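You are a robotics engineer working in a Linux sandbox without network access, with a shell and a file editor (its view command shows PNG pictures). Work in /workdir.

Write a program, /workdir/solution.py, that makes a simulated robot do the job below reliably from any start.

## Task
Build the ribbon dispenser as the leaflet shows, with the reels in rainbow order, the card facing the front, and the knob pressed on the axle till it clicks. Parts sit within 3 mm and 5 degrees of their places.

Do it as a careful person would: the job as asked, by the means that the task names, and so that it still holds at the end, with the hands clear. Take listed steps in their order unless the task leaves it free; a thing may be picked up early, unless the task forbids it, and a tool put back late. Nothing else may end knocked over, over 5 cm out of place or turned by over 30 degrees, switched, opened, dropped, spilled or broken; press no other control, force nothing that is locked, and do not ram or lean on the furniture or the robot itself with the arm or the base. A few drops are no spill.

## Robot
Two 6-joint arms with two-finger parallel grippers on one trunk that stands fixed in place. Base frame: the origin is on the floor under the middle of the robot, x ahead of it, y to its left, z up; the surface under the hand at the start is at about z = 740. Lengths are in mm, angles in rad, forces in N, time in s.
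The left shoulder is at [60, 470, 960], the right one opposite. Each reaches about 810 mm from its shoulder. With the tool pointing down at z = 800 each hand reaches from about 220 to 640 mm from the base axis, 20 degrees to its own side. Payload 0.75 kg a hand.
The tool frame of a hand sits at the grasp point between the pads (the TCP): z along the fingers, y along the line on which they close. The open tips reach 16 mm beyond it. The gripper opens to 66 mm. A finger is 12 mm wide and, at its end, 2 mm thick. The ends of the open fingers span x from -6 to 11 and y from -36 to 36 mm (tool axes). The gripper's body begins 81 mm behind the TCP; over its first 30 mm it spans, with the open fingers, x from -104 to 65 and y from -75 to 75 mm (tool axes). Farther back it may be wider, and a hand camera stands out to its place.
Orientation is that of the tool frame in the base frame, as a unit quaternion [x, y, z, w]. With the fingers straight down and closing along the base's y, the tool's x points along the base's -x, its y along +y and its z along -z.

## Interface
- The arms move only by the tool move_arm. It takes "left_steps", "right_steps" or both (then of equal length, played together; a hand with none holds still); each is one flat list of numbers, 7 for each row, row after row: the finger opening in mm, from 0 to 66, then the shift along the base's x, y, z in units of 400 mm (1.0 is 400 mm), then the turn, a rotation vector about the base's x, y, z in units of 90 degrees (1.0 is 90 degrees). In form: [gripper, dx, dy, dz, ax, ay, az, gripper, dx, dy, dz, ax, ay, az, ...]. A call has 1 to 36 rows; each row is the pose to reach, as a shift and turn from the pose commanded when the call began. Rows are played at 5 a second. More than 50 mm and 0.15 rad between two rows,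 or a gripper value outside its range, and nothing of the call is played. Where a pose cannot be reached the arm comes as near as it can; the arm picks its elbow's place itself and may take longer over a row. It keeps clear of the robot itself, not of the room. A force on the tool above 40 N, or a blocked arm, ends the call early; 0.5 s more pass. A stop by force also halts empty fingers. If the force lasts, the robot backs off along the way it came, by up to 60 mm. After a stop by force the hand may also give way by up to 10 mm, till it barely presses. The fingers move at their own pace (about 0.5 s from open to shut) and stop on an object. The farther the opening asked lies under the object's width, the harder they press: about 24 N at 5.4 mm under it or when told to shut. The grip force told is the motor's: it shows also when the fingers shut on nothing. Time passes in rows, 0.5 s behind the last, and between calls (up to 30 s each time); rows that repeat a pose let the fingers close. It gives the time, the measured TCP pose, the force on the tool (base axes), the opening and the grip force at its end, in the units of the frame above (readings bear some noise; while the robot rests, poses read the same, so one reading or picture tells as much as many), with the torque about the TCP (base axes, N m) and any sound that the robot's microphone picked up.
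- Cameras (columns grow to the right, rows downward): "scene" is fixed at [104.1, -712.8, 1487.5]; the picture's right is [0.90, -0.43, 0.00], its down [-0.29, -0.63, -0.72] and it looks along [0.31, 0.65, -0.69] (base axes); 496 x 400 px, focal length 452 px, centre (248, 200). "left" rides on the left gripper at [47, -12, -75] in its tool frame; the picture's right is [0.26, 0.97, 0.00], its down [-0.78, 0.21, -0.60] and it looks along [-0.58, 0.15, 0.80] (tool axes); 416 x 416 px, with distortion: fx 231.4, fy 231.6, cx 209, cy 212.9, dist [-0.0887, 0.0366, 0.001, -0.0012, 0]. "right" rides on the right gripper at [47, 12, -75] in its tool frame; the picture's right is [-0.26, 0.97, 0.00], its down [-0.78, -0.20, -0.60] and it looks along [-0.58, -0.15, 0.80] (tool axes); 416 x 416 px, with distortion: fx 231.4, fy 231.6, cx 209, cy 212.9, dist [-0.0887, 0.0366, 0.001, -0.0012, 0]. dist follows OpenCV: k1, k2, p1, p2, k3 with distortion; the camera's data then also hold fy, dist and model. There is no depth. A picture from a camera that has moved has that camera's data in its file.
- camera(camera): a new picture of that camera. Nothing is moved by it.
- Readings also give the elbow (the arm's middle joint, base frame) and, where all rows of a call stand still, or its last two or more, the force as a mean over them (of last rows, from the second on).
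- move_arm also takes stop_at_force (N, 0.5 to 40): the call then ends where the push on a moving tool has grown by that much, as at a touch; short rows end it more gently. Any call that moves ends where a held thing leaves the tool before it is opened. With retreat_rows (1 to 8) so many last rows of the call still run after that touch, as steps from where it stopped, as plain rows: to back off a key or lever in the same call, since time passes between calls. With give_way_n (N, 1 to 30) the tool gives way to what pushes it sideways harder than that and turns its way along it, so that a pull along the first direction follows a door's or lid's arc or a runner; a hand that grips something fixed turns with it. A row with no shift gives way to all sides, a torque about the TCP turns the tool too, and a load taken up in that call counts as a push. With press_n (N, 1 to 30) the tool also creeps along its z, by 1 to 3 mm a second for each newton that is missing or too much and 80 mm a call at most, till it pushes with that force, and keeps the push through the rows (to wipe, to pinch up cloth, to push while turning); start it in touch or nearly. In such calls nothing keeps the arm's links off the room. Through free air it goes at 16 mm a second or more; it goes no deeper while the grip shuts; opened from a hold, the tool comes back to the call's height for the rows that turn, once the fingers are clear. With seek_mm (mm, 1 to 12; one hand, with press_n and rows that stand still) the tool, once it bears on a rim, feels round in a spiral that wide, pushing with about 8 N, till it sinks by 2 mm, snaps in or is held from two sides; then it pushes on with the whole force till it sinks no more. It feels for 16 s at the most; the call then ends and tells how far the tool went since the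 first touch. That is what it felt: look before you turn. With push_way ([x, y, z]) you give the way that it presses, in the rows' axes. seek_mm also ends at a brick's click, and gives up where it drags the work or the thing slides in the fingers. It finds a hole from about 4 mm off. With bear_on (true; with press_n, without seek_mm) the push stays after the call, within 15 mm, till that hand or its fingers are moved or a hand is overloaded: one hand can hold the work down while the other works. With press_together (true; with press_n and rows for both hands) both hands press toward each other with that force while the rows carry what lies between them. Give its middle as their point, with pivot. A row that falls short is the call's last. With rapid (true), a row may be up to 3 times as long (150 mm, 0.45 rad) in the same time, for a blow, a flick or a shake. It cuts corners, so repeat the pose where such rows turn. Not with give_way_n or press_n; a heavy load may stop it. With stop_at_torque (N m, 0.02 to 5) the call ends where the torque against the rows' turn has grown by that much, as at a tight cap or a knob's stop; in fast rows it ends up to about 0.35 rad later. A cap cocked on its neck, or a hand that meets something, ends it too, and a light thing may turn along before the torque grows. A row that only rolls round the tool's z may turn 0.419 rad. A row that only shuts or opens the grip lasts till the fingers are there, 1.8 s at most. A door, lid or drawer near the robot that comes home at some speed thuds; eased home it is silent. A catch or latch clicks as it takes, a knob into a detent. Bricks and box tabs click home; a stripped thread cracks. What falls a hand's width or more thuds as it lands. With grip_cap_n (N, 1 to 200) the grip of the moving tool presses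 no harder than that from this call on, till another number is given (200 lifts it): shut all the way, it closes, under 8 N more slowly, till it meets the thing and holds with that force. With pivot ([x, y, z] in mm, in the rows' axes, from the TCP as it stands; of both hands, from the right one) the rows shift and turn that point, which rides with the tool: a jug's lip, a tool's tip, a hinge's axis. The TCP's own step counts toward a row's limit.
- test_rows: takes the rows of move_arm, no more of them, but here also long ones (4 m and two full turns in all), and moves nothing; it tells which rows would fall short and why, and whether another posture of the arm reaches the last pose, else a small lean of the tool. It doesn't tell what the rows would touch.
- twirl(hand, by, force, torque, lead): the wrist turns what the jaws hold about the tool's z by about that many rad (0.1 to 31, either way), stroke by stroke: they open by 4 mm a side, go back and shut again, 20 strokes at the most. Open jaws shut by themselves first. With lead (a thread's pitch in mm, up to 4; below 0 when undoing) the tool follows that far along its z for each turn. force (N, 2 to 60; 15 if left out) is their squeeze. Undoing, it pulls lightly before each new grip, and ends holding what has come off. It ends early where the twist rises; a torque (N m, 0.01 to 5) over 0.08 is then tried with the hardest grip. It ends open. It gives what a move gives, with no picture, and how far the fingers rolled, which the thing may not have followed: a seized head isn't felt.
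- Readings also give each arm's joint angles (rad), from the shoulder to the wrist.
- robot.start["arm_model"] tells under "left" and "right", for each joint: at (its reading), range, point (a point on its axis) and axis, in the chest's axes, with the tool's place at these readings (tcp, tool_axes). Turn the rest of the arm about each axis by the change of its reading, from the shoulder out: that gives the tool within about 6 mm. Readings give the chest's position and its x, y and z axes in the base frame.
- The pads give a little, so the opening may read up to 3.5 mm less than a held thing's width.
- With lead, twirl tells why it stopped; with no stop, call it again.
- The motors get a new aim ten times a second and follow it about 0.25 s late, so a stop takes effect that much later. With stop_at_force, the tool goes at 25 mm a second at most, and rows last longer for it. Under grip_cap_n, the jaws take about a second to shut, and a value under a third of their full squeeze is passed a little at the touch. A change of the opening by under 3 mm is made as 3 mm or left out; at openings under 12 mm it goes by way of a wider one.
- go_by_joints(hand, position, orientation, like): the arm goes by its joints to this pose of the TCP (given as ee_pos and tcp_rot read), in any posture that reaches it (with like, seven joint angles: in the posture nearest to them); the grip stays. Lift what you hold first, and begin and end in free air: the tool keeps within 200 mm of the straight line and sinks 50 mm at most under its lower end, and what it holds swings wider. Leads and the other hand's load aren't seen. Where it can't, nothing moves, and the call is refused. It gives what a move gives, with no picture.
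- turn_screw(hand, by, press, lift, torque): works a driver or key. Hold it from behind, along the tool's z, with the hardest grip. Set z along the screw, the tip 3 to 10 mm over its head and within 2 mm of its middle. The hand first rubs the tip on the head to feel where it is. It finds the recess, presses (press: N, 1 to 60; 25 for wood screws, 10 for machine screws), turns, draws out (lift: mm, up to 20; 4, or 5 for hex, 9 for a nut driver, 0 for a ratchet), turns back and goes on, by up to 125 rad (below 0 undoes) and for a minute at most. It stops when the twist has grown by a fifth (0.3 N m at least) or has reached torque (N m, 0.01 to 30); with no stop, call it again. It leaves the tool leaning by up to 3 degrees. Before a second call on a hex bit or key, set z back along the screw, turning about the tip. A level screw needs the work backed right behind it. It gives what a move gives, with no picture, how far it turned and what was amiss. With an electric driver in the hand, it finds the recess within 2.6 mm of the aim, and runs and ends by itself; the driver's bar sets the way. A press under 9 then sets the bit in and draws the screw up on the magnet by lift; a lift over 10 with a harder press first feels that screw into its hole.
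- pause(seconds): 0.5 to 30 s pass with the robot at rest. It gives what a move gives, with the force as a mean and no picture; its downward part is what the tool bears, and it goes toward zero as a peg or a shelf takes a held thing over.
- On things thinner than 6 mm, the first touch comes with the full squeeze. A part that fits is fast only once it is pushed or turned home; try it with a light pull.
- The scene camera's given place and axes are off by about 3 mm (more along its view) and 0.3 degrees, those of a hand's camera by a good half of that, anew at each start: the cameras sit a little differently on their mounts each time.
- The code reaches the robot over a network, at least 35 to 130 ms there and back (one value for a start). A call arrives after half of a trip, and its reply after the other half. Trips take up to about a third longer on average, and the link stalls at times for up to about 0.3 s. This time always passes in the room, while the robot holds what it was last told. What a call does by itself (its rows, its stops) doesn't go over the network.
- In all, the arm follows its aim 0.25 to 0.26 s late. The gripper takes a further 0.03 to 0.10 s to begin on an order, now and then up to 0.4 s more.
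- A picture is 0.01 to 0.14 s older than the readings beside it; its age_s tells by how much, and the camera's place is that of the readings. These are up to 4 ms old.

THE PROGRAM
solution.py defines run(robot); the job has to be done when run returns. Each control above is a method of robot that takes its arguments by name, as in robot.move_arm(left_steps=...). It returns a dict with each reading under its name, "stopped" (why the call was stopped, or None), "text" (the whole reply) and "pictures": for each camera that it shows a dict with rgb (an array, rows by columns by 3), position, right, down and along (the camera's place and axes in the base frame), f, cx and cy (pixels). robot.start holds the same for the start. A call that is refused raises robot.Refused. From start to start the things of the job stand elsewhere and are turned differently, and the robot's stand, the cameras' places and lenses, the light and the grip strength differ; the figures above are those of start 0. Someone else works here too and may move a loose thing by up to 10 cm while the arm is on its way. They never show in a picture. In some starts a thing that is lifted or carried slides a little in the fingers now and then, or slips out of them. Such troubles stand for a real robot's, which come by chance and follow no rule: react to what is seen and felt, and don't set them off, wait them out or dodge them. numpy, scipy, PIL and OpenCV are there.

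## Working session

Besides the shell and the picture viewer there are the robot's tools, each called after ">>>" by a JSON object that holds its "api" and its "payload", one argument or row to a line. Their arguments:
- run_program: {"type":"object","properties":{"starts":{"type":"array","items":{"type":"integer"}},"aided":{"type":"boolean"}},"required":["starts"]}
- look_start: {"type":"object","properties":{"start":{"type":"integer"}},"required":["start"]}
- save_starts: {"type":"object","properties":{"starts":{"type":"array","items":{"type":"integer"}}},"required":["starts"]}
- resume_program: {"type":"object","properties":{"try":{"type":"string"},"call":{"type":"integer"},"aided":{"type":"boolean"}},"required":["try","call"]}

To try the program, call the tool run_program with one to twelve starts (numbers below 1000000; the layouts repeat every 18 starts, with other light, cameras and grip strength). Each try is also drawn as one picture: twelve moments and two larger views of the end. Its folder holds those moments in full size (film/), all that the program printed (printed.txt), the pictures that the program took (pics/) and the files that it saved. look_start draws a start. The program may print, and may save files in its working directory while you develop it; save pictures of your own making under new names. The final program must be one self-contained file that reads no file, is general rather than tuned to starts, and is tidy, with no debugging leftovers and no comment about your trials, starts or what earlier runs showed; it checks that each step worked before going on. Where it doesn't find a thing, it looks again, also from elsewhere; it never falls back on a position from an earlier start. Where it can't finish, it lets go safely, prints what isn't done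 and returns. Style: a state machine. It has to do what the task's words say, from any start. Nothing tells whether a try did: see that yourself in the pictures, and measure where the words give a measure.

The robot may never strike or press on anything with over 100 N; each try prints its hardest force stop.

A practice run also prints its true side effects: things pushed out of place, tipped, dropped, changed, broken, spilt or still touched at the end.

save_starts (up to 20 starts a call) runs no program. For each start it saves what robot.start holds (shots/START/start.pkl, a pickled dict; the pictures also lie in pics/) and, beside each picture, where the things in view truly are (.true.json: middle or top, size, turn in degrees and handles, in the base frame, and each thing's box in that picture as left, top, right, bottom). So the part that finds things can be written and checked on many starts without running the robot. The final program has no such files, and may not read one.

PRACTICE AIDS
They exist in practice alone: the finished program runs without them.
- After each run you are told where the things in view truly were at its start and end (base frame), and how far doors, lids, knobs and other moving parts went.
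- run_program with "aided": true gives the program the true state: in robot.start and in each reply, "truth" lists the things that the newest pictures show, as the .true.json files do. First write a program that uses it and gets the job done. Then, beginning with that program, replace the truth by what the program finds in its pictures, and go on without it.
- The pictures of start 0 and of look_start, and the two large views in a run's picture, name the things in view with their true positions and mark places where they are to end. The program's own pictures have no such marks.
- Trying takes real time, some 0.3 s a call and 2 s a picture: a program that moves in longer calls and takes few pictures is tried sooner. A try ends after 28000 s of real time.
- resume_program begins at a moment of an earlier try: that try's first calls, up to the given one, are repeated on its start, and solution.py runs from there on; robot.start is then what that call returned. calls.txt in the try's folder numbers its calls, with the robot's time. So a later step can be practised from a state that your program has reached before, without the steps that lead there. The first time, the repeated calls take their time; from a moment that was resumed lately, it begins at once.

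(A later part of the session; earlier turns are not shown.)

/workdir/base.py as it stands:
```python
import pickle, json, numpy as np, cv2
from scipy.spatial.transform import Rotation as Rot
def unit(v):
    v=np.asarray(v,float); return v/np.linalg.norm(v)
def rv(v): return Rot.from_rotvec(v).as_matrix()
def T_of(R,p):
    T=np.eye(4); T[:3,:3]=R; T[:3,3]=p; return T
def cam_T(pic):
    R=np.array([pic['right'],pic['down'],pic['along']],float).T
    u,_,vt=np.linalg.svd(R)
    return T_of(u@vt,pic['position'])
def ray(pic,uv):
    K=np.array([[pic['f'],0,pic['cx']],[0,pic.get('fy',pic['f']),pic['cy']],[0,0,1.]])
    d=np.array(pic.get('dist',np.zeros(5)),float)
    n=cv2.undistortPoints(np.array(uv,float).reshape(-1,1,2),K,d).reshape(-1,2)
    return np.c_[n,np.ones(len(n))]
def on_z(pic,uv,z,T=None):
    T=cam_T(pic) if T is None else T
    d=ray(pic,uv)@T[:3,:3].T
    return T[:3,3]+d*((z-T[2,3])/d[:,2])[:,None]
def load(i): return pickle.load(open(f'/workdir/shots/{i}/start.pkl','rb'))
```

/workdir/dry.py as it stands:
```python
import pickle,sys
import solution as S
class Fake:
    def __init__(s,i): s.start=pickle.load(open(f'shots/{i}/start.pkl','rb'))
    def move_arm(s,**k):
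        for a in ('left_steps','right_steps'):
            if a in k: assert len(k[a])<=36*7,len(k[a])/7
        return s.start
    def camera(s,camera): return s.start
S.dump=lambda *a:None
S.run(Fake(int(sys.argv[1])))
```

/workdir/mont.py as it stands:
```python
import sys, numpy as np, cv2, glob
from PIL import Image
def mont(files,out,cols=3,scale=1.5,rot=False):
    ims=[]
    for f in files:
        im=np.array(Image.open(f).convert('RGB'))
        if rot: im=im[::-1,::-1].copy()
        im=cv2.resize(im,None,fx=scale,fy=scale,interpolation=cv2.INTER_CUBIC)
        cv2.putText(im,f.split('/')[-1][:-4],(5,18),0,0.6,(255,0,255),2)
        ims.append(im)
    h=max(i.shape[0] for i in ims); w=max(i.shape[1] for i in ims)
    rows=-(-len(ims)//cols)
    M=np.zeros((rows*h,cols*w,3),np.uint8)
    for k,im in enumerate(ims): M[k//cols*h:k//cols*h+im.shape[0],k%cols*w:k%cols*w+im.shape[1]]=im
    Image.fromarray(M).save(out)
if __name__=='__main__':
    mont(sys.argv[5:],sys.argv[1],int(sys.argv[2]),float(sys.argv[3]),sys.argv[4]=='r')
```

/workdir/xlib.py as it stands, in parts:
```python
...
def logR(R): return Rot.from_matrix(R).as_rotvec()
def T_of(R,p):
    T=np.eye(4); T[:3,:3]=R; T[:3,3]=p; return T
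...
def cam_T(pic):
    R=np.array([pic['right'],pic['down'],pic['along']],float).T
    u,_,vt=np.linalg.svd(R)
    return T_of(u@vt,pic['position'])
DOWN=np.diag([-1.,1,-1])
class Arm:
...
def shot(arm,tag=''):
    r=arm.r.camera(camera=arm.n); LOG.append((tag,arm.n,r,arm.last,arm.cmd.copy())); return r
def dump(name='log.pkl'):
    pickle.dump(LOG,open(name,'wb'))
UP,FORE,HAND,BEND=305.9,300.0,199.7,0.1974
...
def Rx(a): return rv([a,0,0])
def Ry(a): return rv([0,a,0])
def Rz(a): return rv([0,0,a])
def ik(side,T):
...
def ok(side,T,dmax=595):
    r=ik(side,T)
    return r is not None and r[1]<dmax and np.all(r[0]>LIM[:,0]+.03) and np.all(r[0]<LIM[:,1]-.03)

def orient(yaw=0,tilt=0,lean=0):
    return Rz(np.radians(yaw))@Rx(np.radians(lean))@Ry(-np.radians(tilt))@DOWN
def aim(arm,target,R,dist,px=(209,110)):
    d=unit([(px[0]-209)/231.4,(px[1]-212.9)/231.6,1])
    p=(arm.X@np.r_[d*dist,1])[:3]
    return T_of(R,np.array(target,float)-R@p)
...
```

View /workdir/tmp/m.png

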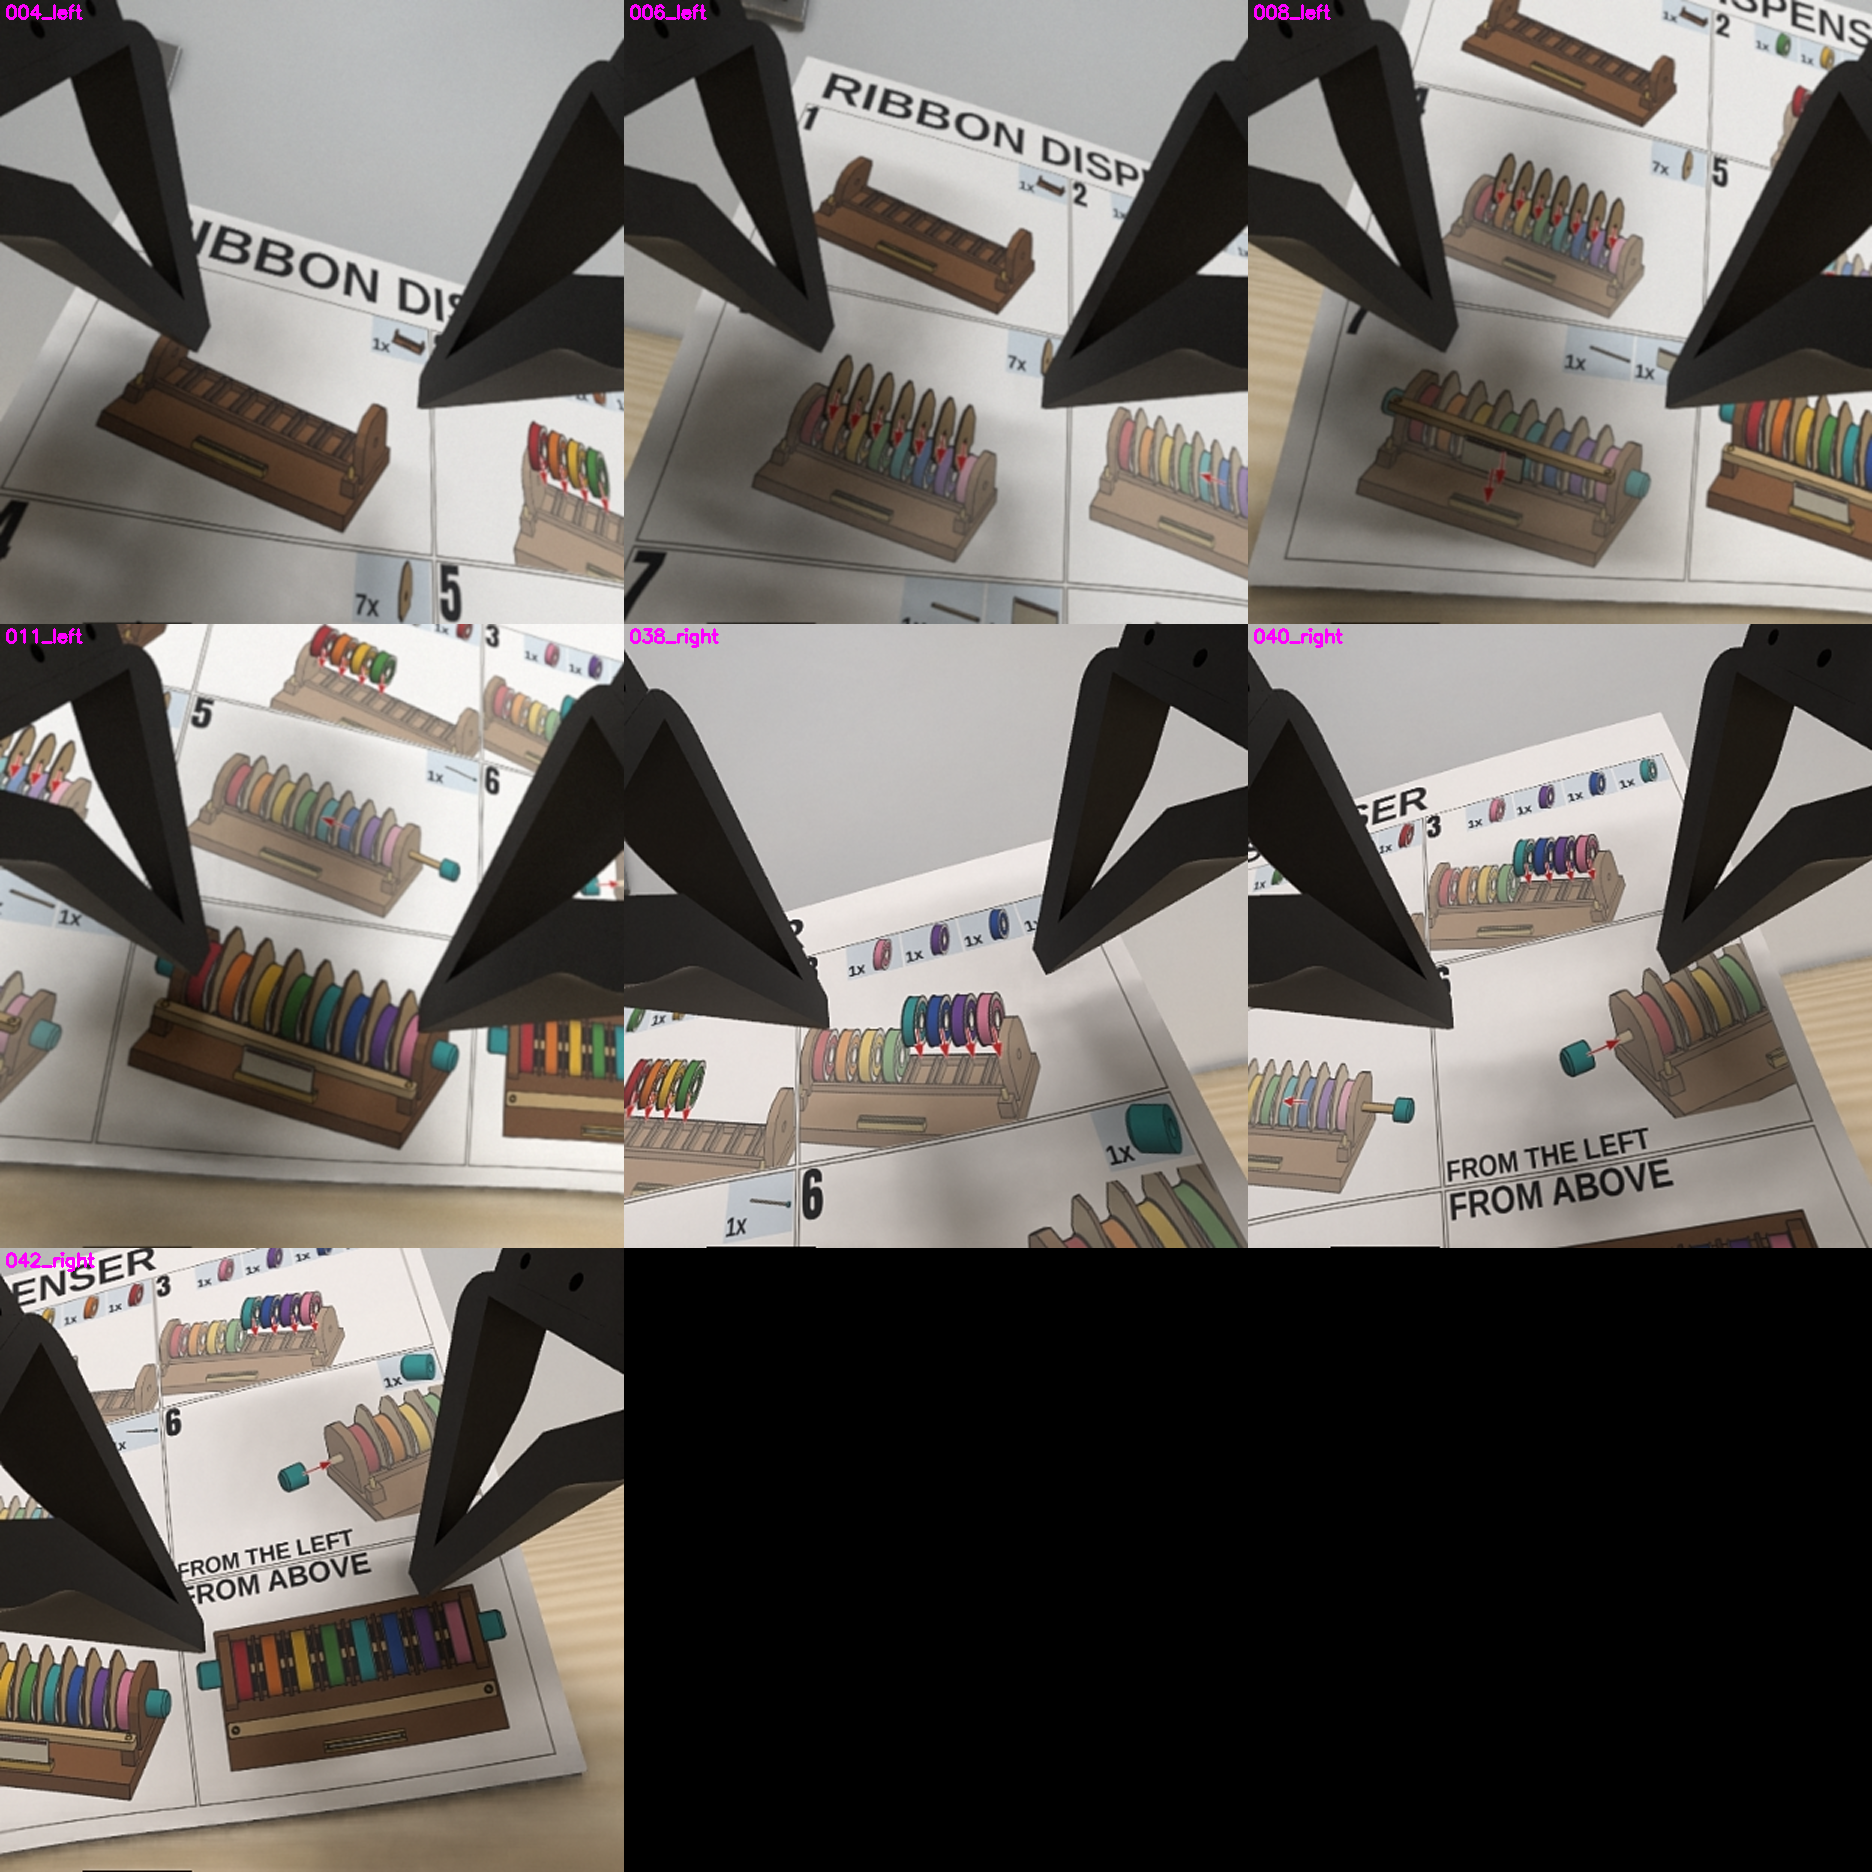

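View /workdir/tmp/m2.png

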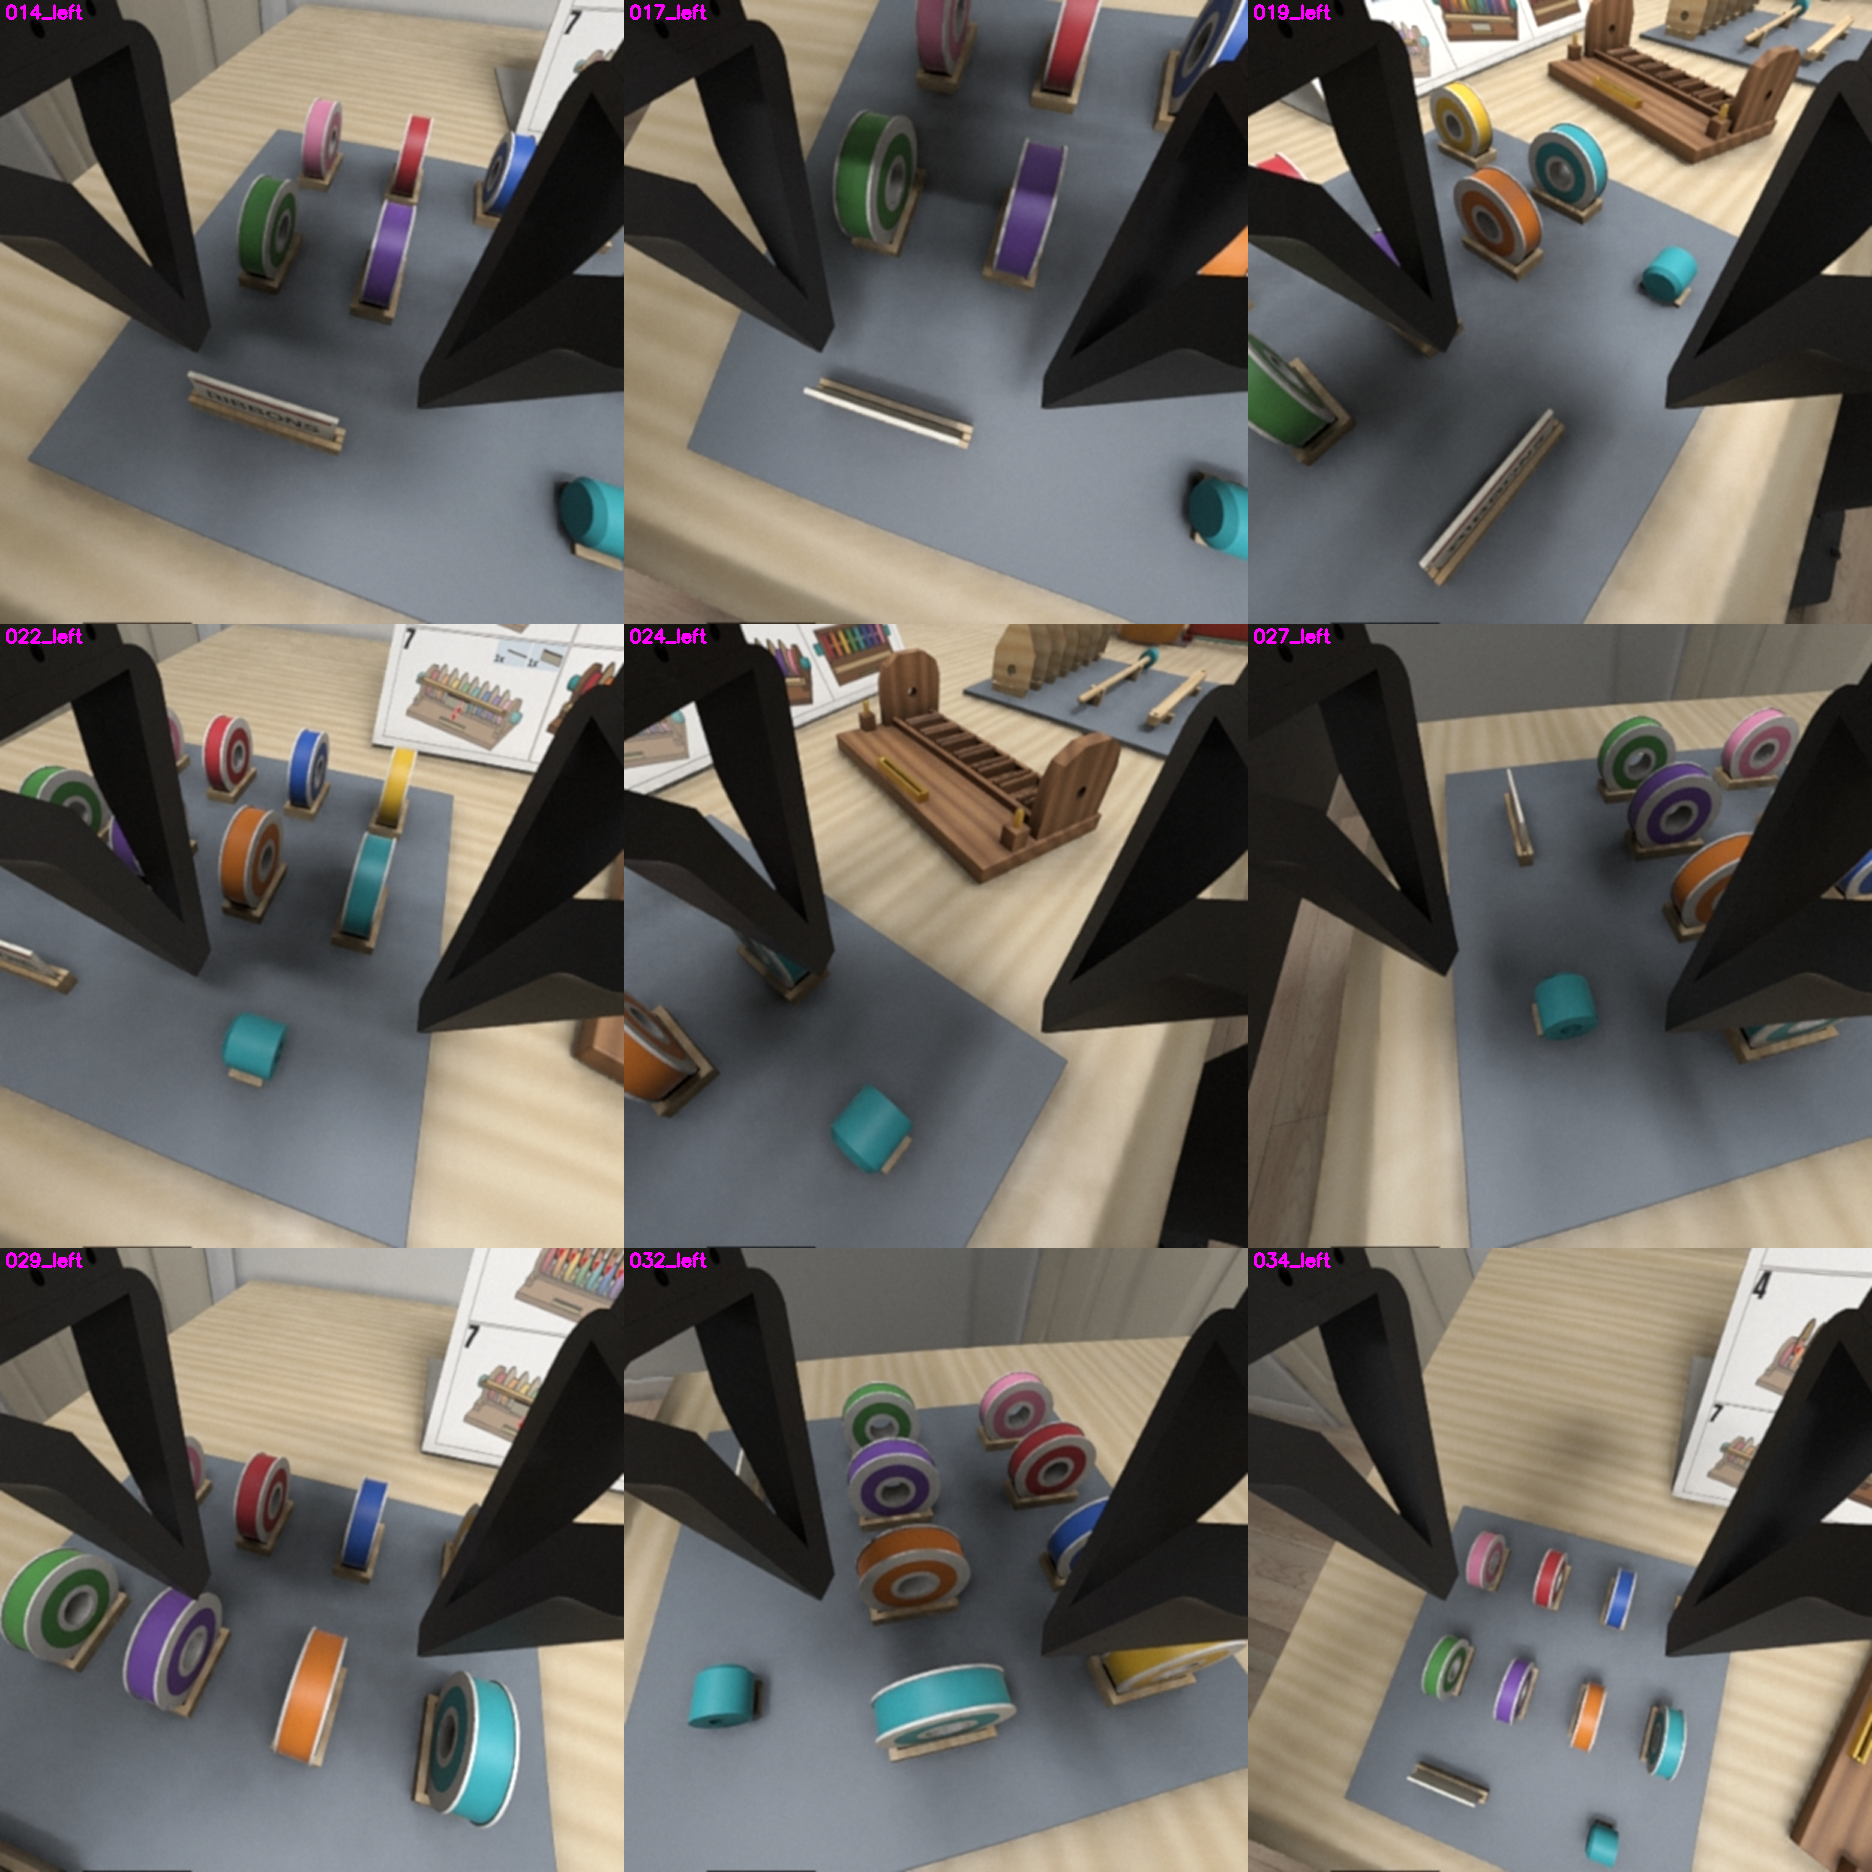

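View /workdir/tmp/m3.png

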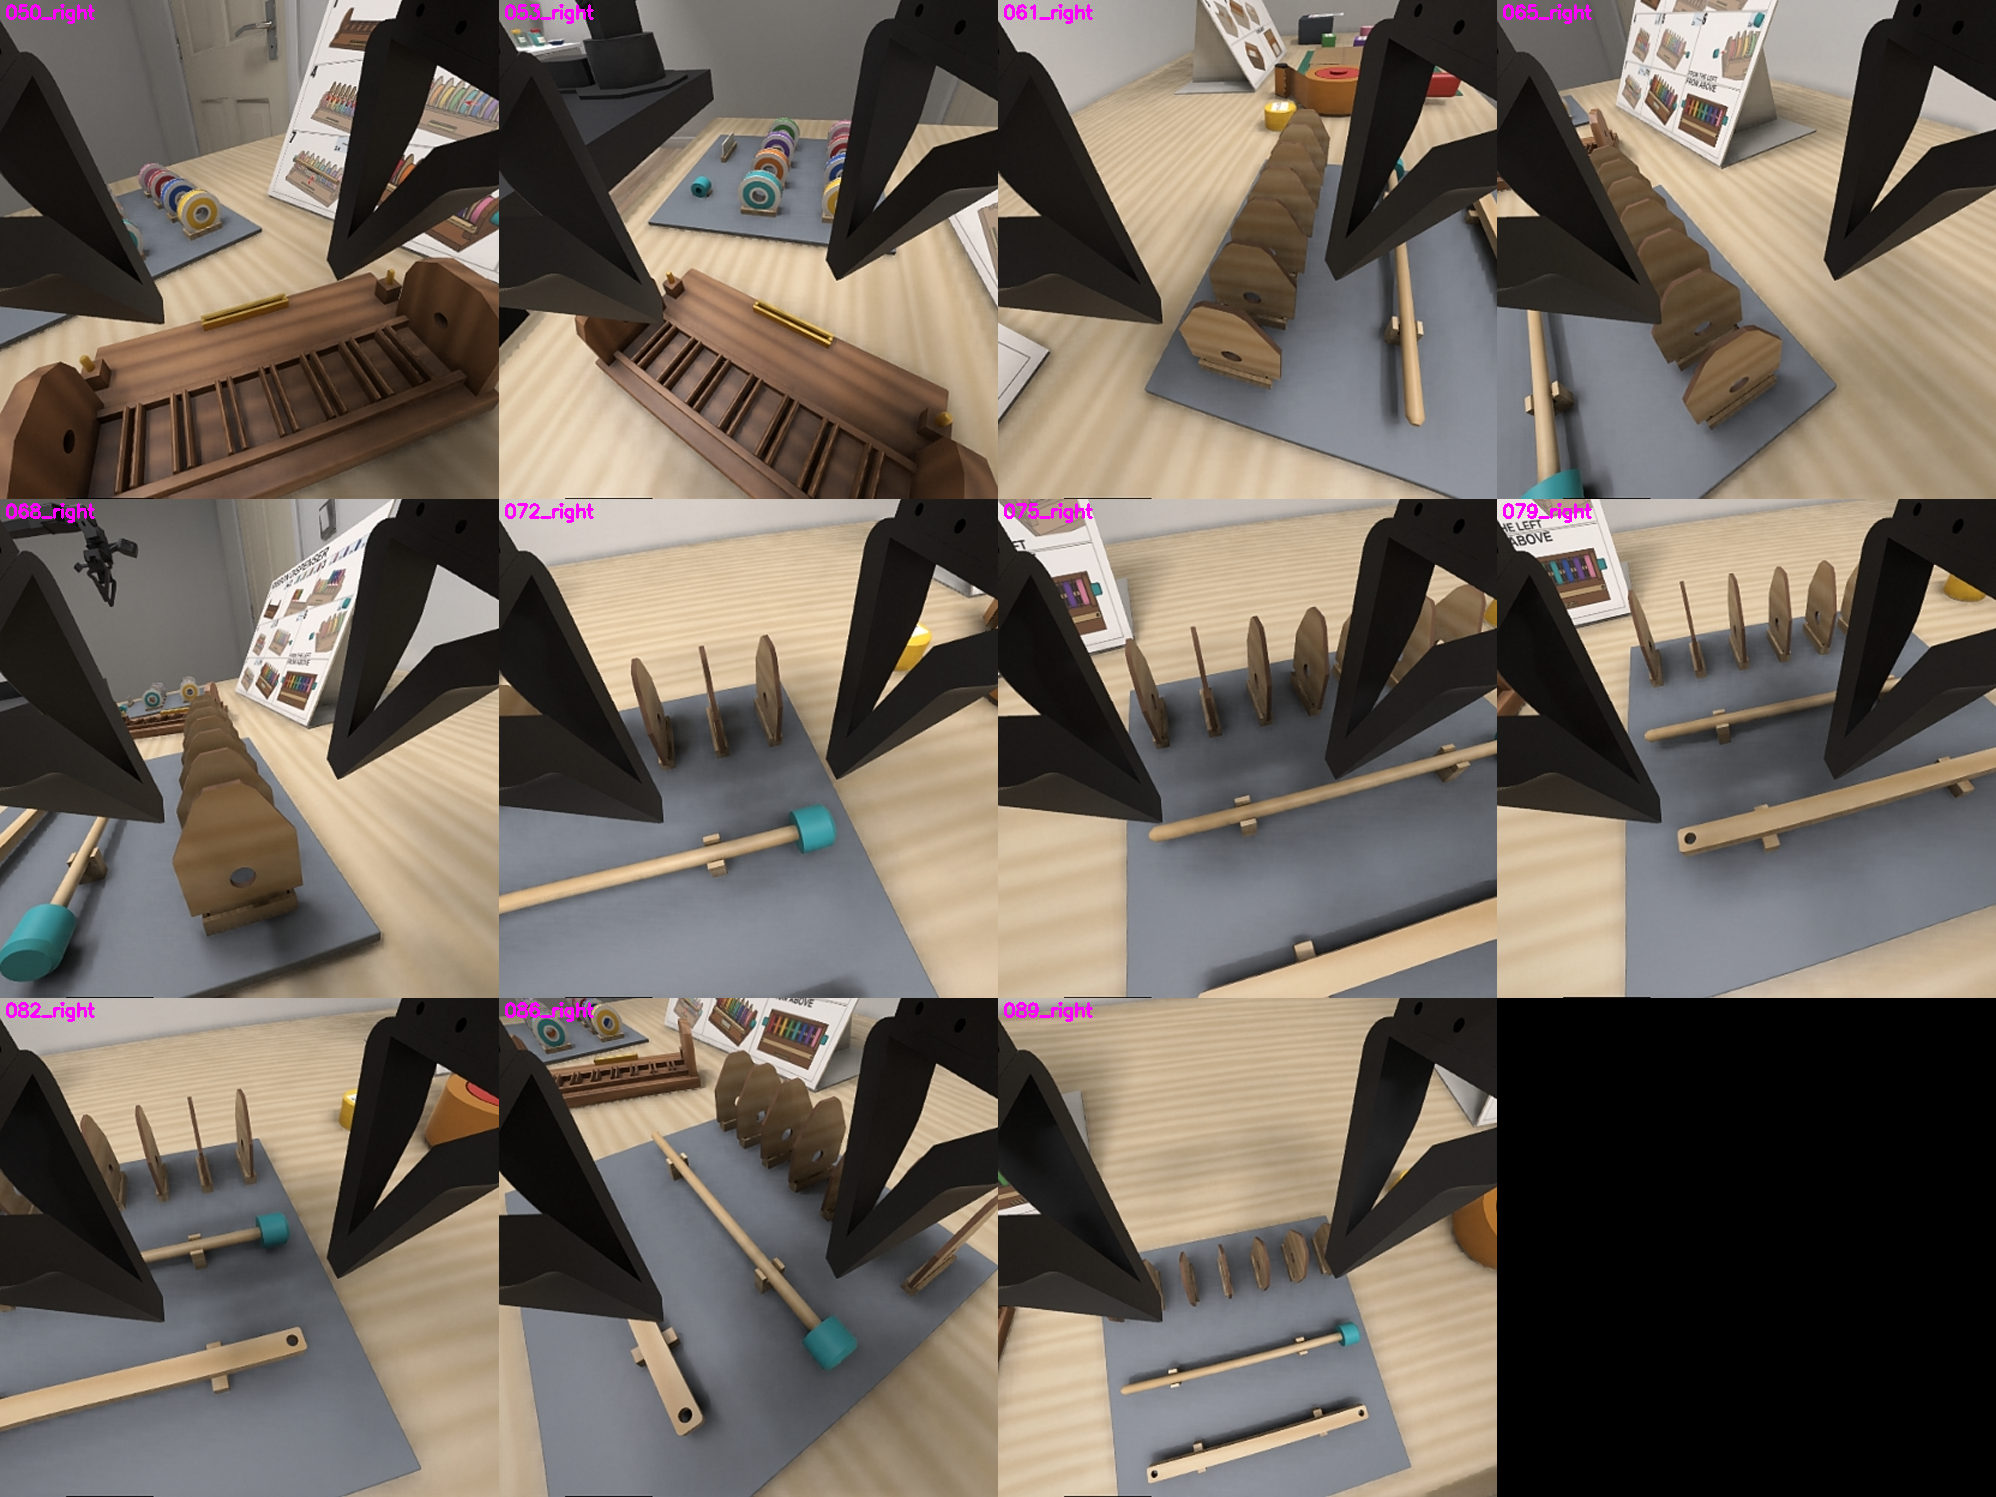

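```bash
cd /workdir; cat > t1.py <<'E'
from xlib import *
from base import load
from PIL import Image
rows=[]
for h,c in (('left',(132,145)),('left',(280,182)),('right',(134,182)),('right',(280,145))):
    ims=[]
    for i in range(12):
        im=load(i)['pictures'][h]['rgb'][c[1]-16:c[1]+16,c[0]-16:c[0]+16]
        im=cv2.resize(im,None,fx=4,fy=4,interpolation=cv2.INTER_NEAREST); im[64,:]=(255,0,0); im[:,64]=(255,0,0)
        ims.append(im)
    rows.append(np.hstack(ims))
Image.fromarray(np.vstack(rows)).save('tmp/m.png')
for i in range(18):
    s=load(i); o=[]
    for h in ('left','right'):
        g=cv2.cvtColor(s['pictures'][h]['rgb'],cv2.COLOR_RGB2GRAY).astype(np.float32)
        gx=np.hypot(cv2.Sobel(g,-1,1,0),cv2.Sobel(g,-1,0,1)); gb=cv2.GaussianBlur(g,(0,0),2); g2=np.hypot(cv2.Sobel(gb,-1,1,0),cv2.Sobel(gb,-1,0,1))
        dark=gb<np.percentile(gb,15); nz=np.median(np.abs(g-cv2.GaussianBlur(g,(0,0),1.5))[gb>120])
        o.append((round(float(np.percentile(gx,99.5)/np.percentile(g2,99.5)),2),round(float(nz),2),int(np.percentile(g,80))))
    print(i,o)
L=pickle.load(open('runs/004_start11/log.pkl','rb'))
np.set_printoptions(suppress=True,linewidth=150)
for tag,n,r,last,cmd in L:
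    side=1 if n=='left' else -1
    T=T_of(Rot.from_quat(last[n+'_tcp_rot']).as_matrix(),last[n+'_ee_pos'])
    a=ik(side,cmd); b=ik(side,T)
    print(n,np.round(a[0],2),np.round((b[0]-a[0])*1000),np.round(cam_T(r['pictures'][n])[:3,3]-(T@np.r_[47,-12*side,-75,1])[:3],1))
print({t['name']:t for l in L for t in l[2]['truth'] if 'reel' not in t['name'] and 'divider' not in t['name']})
E
python3 t1.py
```

```text
0 [(1.99, 2.01, 185), (2.3, 1.14, 161)]
1 [(2.29, 1.76, 175), (2.61, 1.29, 189)]
2 [(3.05, 1.78, 209), (2.18, 1.56, 201)]
3 [(2.9, 1.6, 206), (2.55, 1.88, 198)]
4 [(2.84, 1.91, 170), (2.89, 1.97, 188)]
5 [(2.55, 2.18, 170), (2.49, 2.36, 205)]
6 [(3.02, 2.4, 199), (2.38, 1.65, 173)]
7 [(2.33, 1.31, 159), (2.46, 1.56, 187)]
8 [(2.08, 1.88, 203), (2.31, 1.69, 186)]
9 [(2.48, 1.76, 154), (2.2, 2.3, 204)]
10 [(2.06, 1.64, 173), (1.95, 1.87, 156)]
11 [(2.43, 1.34, 176), (2.83, 1.24, 194)]
12 [(1.85, 1.87, 195), (2.43, 1.85, 181)]
13 [(2.85, 1.54, 144), (1.9, 1.42, 200)]
14 [(2.73, 1.13, 165), (2.21, 1.72, 149)]
15 [(2.83, 2.1, 197), (2.5, 1.99, 201)]
16 [(2.12, 1.12, 178), (2.29, 2.12, 206)]
17 [(2.99, 1.62, 196), (2.9, 2.48, 199)]
left [-0.52  0.68  1.14  0.52  0.43 -0.62] [  3.  -9.  22. -32. -12.  35.] [-0.  -1.9 -0. ]
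left [-0.54  0.69  1.26  0.45  0.47 -0.61] [  8. -11.  15. -17. -18.  20.] [-0.3 -1.6  0.2]
left [-0.57  0.75  1.32  0.36  0.51 -0.57] [  8. -17.  21. -18. -21.  21.] [ 0.  -1.9  0.5]
left [-0.75  1.09  0.65  0.36  0.88 -0.64] [  7. -30.  69.  -2. -39.   0.] [-0.2 -2.2  0.4]
left [-0.48  0.1   2.4   0.    0.64 -0.48] [ -1. -16.  11.  -8.   9.   7.] [-0.  -1.9  0.7]
left [-0.34  0.41  2.05 -0.16  1.11 -0.24] [  5. -33.  24.  -6.  -4.   4.] [ 0.5 -2.1  0.5]
left [-0.56  0.12  2.38  0.    0.64  0.66] [ 17.   1.  -7. -33.  31.  36.] [-0.3 -1.9  0.8]
left [-0.81  0.29  2.1   0.    0.75 -0.81] [  8. -33.  29.  -4. -11.  14.] [ 0.3 -2.1  0.7]
left [-0.87  0.32  2.05  0.    0.77  0.35] [ 12. -19.   9. -23.  16.  22.] [-0.2 -1.6  0.3]
left [-0.82  0.24  2.18  0.    0.72 -1.87] [-10.   7.  -0.  25.  15. -25.] [ 0.8 -2.1  0.6]
left [-0.53  0.31  1.96  0.    0.87 -0.53] [ -4. -26.  25.  -4. -10.  -7.] [ 0.5 -2.1  0.5]
left [-0.65  0.37  1.9   0.    0.87 -1.7 ] [ -7. -20.  16.  22.   4. -22.] [ 0.6 -1.9  0.6]
left [-0.38  0.41  1.34 -0.13  1.72 -0.37] [  4. -13.   9.  -9.  -1.  -2.] [ 0.5 -2.6  0.5]
right [ 0.61  0.83  0.85 -0.52  0.6   0.65] [ -9. -14.  37.  26. -16. -24.] [-2.1  1.1  0.4]
right [ 0.64  0.83  0.99 -0.46  0.62  0.66] [ -6. -16.  26.   9. -25.  -5.] [-2.3  0.7  0.8]
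right [ 0.66  0.88  1.05 -0.37  0.67  0.63] [ -9. -19.  30.  13. -32. -12.] [-2.3  0.7  0.9]
right [ 0.89  0.69  1.28  0.16  0.85 -0.43] [-11. -10.  22.  31.   5. -25.] [-2.5  0.5  1.1]
right [ 0.87  0.95  0.66  0.17  1.47 -1.24] [ -8.  17. -24.  19.  39.   5.] [-1.9 -0.1  1.3]
right [ 0.65  0.6   1.43 -0.19  1.14  1.78] [  9. -11.  22. -18. -10.   6.] [-1.4  0.9  1.1]
right [ 0.05  0.38  1.82  0.21  0.89 -1.3 ] [-7. -6. -1. 12. 34. -7.] [-2.1  0.4  1. ]
right [-0.17  0.52  1.78  0.69  1.08 -2.15] [ -5.   2. -10. -13.  42.  20.] [-2.1  0.4  1.2]
right [0.25 0.22 2.17 0.   0.75 0.25] [-16. -28.   9.  24.   1. -34.] [-2.1  1.2  0.7]
right [0.63 0.38 1.9  0.   0.86 0.63] [ -6. -30.  29.  10.   1. -10.] [-1.9  0.9  1. ]
right [0.75 0.25 2.13 0.   0.77 0.75] [ -6. -22.  15.   6.   3.  -9.] [-1.9  1.1  1.2]
right [0.31 0.06 2.42 0.   0.67 0.31] [-12. -36.   5.  19.  15. -27.] [-1.9  1.2  1.2]
right [ 0.28  0.16  2.27  0.    0.71 -0.95] [-10. -20.   2.  25.  41. -29.] [-2.1  0.8  1.2]
right [0.35 0.4  1.36 0.12 1.71 0.35] [ -8. -14.  13.   5.  -3.  -6.] [-1.8  1.   1.1]
{'ribbon stand': {'name': 'ribbon stand', 'centre': [409.0, 12.0, 776.0], 'size': [216.0, 110.0, 72.0], 'yaw': 161.0, 'tilt': 0, 'foot_top_z': [740.0, 811.0]}}
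```

View /workdir/tmp/m.png

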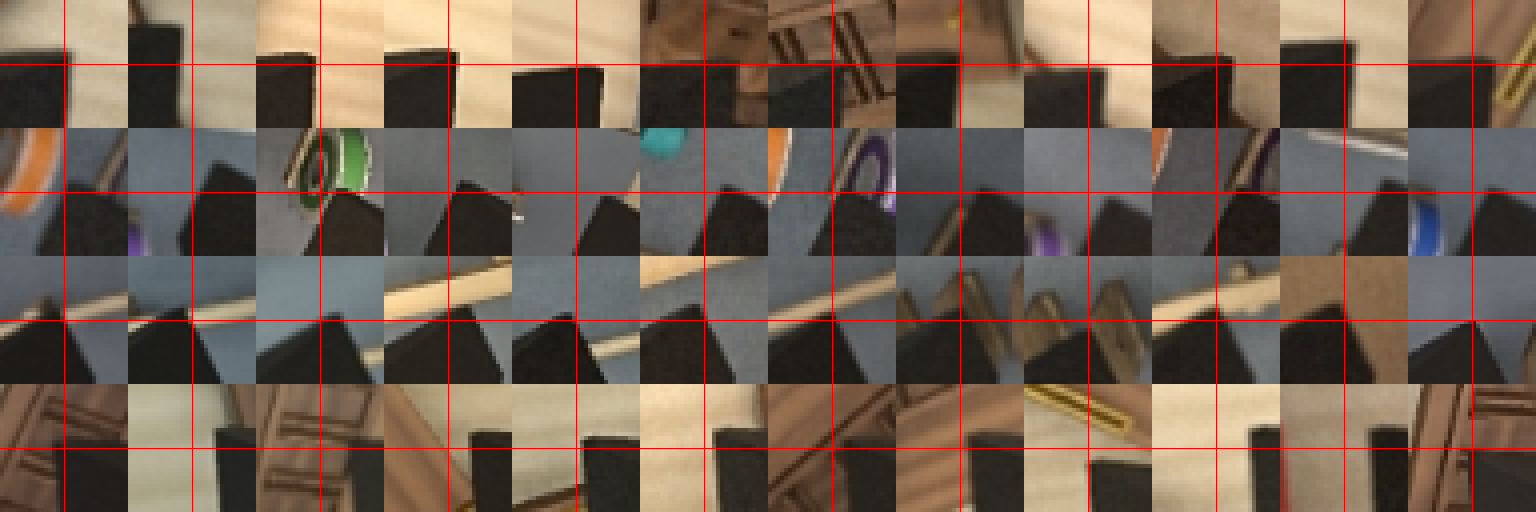

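```bash
cd /workdir; cat >> xlib.py <<'E'
TOOL=np.array([[0,0,1],[0,1,0],[-1,0,0.]])
def fk(side,q):
    A=Rz(q[0]); p=np.array([60,470*side,960.])+A@Ry(q[1]+BEND)@[0,0,UP]
    F=A@Ry(q[1]+q[2]-np.pi/2); p=p+F[:,0]*FORE
    H=F@Rx(q[3])@Ry(q[4])@Rx(q[5])
    return T_of(H@TOOL,p+H[:,0]*HAND)
def play(arm,poses,grip=None,**kw):
    g=arm.grip if grip is None else grip
    for k in range(0,len(poses),36):
        rows=[]
        for T in poses[k:k+36]:
            rows+=[g]+list((T[:3,3]-arm.cmd[:3,3])/400)+list(logR(T[:3,:3]@arm.cmd[:3,:3].T)/(np.pi/2))
        arm.last=arm.r.move_arm(**{arm.n+'_steps':[float(x) for x in rows]},**kw)
        arm.cmd=T.copy()
    arm.grip=g
    return arm.last
def jgo(arm,T,hold=2):
    side=1 if arm.n=='left' else -1
    a=ik(side,arm.cmd)[0]; b=ik(side,T)[0]
    n=1
    while True:
        P=[fk(side,a+(b-a)*k/n) for k in range(n+1)]
        if all(np.linalg.norm(A[:3,3]-B[:3,3])<40 and np.linalg.norm(logR(A[:3,:3]@B[:3,:3].T))<.14 for A,B in zip(P,P[1:])): break
        n+=1
    return play(arm,P[1:]+[T]*hold)
def survey(arm,views,tag,zmin=845,xmax=1e9):
    side=1 if arm.n=='left' else -1
    for T in views:
        if not ok(side,T,590) or T[2,3]<zmin or T[0,3]>xmax or ik(side,T)[0][4]<.3: continue
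        H=arm.cmd.copy(); H[2,3]=max(H[2,3],900)
        if ok(side,H): jgo(arm,H,0)
        H=T.copy(); H[2,3]=max(H[2,3],900)
        if ok(side,H): jgo(arm,H,0)
        jgo(arm,T); shot(arm,tag)
E
cat > e3.py <<'E'
def run(robot):
    L=Arm(robot,'left'); R=Arm(robot,'right')
    tr=json.loads(json.dumps(robot.start.get('truth',[{'name':'ribbon stand','centre':[493,-130,776],'yaw':162}])))
    st=[t for t in tr if t['name']=='ribbon stand'][0]
    S=T_of(Rz(np.radians(st['yaw'])),st['centre'][:2]+[740])
    jgo(L,T_of(DOWN,[300,400,1050])); jgo(R,T_of(DOWN,[300,-400,1050]))
    A=R if st['centre'][1]<-60 else L
    side=1 if A is L else -1
    rng=np.random.default_rng(1); V=[]
    while len(V)<30:
        tgt=(S@[rng.choice([-90,-45,0,45,90]),rng.uniform(-30,20),25,1])[:3]
        yaw=rng.uniform(-130,130)-side*40; tilt=rng.uniform(-10,50)
        T=aim(A,tgt,orient(yaw,tilt),rng.uniform(120,230),(209,rng.uniform(90,140)))
        if ok(side,T,590) and T[2,3]>835 and T[0,3]<st['centre'][0]+70 and ik(side,T)[0][4]>.35: V.append((yaw,T))
    V.sort(key=lambda v:v[0])
    survey(A,[v[1] for v in V],'stand',830)
    dump()
E
cat xlib.py e3.py > solution.py; python3 dry.py 17; python3 -c "
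from xlib import *
q=np.array([.3,.2,1.5,.4,1.,-.7]); print(ik(1,fk(1,q)))"
```

```text
(array([ 0.3,  0.2,  1.5,  0.4,  1. , -0.7]), np.float64(481.8833528527715))
```

>>> {"api": "run_program", "payload": {
  "starts": [17,6],
  "aided": true
}}

```text
start 17: the program ran to its end; ended at 115 s after 122 calls; force stops 0; side effects: none; picture: runs/005_start17/film.png
truly, at the start (base frame, mm): ribbon stand middle [493.0, -130.0, 776.0], turned 162.0 degrees; ribbon reel middle [584.0, 206.0, 772.0], turned -178.0 degrees; ribbon reel middle [491.0, 143.0, 772.0], turned -178.0 degrees; ribbon reel middle [588.0, 86.0, 772.0], turned -178.0 degrees; ribbon reel middle [487.0, 263.0, 772.0], turned -178.0 degrees; ribbon reel middle [493.0, 83.0, 772.0], turned -178.0 degrees; ribbon reel middle [586.0, 146.0, 772.0], turned -178.0 degrees; ribbon reel middle [489.0, 203.0, 772.0], turned -178.0 degrees; ribbon reel middle [582.0, 266.0, 772.0], turned -178.0 degrees; plywood divider middle [576.0, -264.0, 782.0], turned 2.0 degrees; plywood divider middle [577.0, -302.0, 782.0], turned 2.0 degrees; plywood divider middle [579.0, -340.0, 782.0], turned 2.0 degrees; plywood divider middle [581.0, -378.0, 782.0], turned 2.0 degrees; plywood divider middle [582.0, -416.0, 782.0], turned 2.0 degrees; plywood divider middle [584.0, -454.0, 782.0], turned 2.0 degrees; plywood divider middle [585.0, -492.0, 782.0], turned 2.0 degrees
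truly, at the end (base frame, mm): ribbon stand middle [493.0, -130.0, 776.0], turned 162.0 degrees; ribbon reel middle [584.0, 206.0, 772.0], turned -178.0 degrees; ribbon reel middle [491.0, 143.0, 772.0], turned -178.0 degrees; ribbon reel middle [588.0, 86.0, 772.0], turned -178.0 degrees; ribbon reel middle [487.0, 263.0, 772.0], turned -178.0 degrees; ribbon reel middle [493.0, 83.0, 772.0], turned -178.0 degrees; ribbon reel middle [586.0, 146.0, 772.0], turned -178.0 degrees; ribbon reel middle [489.0, 203.0, 772.0], turned -178.0 degrees; ribbon reel middle [582.0, 266.0, 772.0], turned -178.0 degrees; plywood divider middle [577.0, -302.0, 782.0], turned 2.0 degrees; plywood divider middle [582.0, -416.0, 782.0], turned 2.0 degrees; plywood divider middle [584.0, -454.0, 782.0], turned 2.0 degrees; plywood divider middle [585.0, -492.0, 782.0], turned 2.0 degrees; axle rod middle [490.0, -382.0, 763.0], turned -178.0 degrees; guide bar middle [416.0, -385.0, 760.0], turned -88.0 degrees; name card middle [402.0, 231.0, 761.0], turned -88.0 degrees

start 6: the program ran to its end; ended at 115 s after 120 calls; force stops 0; side effects: none; picture: runs/005_start6/film.png
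truly, at the start (base frame, mm): ribbon stand middle [444.0, -39.0, 776.0], turned -62.0 degrees; ribbon reel middle [529.0, 282.0, 772.0], turned -178.0 degrees; ribbon reel middle [436.0, 219.0, 772.0], turned -178.0 degrees; ribbon reel middle [533.0, 162.0, 772.0], turned -178.0 degrees; ribbon reel middle [432.0, 339.0, 772.0], turned -178.0 degrees; ribbon reel middle [438.0, 159.0, 772.0], turned -178.0 degrees; ribbon reel middle [531.0, 222.0, 772.0], turned -178.0 degrees; ribbon reel middle [434.0, 279.0, 772.0], turned -178.0 degrees; ribbon reel middle [527.0, 342.0, 772.0], turned -178.0 degrees; plywood divider middle [512.0, -206.0, 782.0], turned 1.0 degrees; plywood divider middle [513.0, -244.0, 782.0], turned 1.0 degrees; plywood divider middle [514.0, -282.0, 782.0], turned 1.0 degrees; plywood divider middle [515.0, -320.0, 782.0], turned 1.0 degrees; plywood divider middle [516.0, -358.0, 782.0], turned 1.0 degrees; plywood divider middle [517.0, -396.0, 782.0], turned 1.0 degrees; plywood divider middle [518.0, -434.0, 782.0], turned 1.0 degrees
truly, at the end (base frame, mm): ribbon stand middle [390.0, -50.0, 776.0], turned -62.0 degrees; ribbon reel middle [529.0, 282.0, 772.0], turned -178.0 degrees; ribbon reel middle [436.0, 219.0, 772.0], turned -178.0 degrees; ribbon reel middle [533.0, 162.0, 772.0], turned -178.0 degrees; ribbon reel middle [432.0, 339.0, 772.0], turned -178.0 degrees; ribbon reel middle [438.0, 159.0, 772.0], turned -178.0 degrees; ribbon reel middle [531.0, 222.0, 772.0], turned -178.0 degrees; ribbon reel middle [434.0, 279.0, 772.0], turned -178.0 degrees; ribbon reel middle [527.0, 342.0, 772.0], turned -178.0 degrees; plywood divider middle [512.0, -206.0, 782.0], turned 1.0 degrees; plywood divider middle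 [513.0, -244.0, 782.0], turned 1.0 degrees; plywood divider middle [514.0, -282.0, 782.0], turned 1.0 degrees; plywood divider middle [515.0, -320.0, 782.0], turned 1.0 degrees; plywood divider middle [516.0, -358.0, 782.0], turned 1.0 degrees; plywood divider middle [517.0, -396.0, 782.0], turned 1.0 degrees; plywood divider middle [518.0, -434.0, 782.0], turned 1.0 degrees
```

```bash
cd /workdir; python3 - <<'E'
import pickle
for r in ['005_start17','005_start6']:
    L=pickle.load(open(f'runs/{r}/log.pkl','rb'))
    print({t['name']:t for l in L for t in l[2]['truth'] if 'reel' not in t['name'] and 'divider' not in t['name']})
    print([[t['centre'][:2] for t in l[2]['truth'] if 'stand' in t['name']] for l in L][:8])
E
F=($(ls runs/005_start17/pics/*.png | grep -v 000_)); python3 mont.py tmp/m.png 6 0.8 r ${F[@]}
```

```text
{'ribbon stand': {'name': 'ribbon stand', 'centre': [493.0, -130.0, 776.0], 'size': [216.0, 110.0, 72.0], 'yaw': 162.0, 'tilt': 0, 'foot_top_z': [740.0, 811.0]}}
[[[493.0, -130.0]], [[493.0, -130.0]], [[493.0, -130.0]], [[493.0, -130.0]], [[493.0, -130.0]], [[493.0, -130.0]], [[493.0, -130.0]], [[493.0, -130.0]]]
{'ribbon stand': {'name': 'ribbon stand', 'centre': [390.0, -50.0, 776.0], 'size': [216.0, 110.0, 72.0], 'yaw': -62.0, 'tilt': 0, 'foot_top_z': [740.0, 811.0]}}
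[[[390.0, -50.0]], [[390.0, -50.0]], [[390.0, -50.0]], [[390.0, -50.0]], [[390.0, -50.0]], [[390.0, -50.0]], [[390.0, -50.0]], [[390.0, -50.0]]]
```

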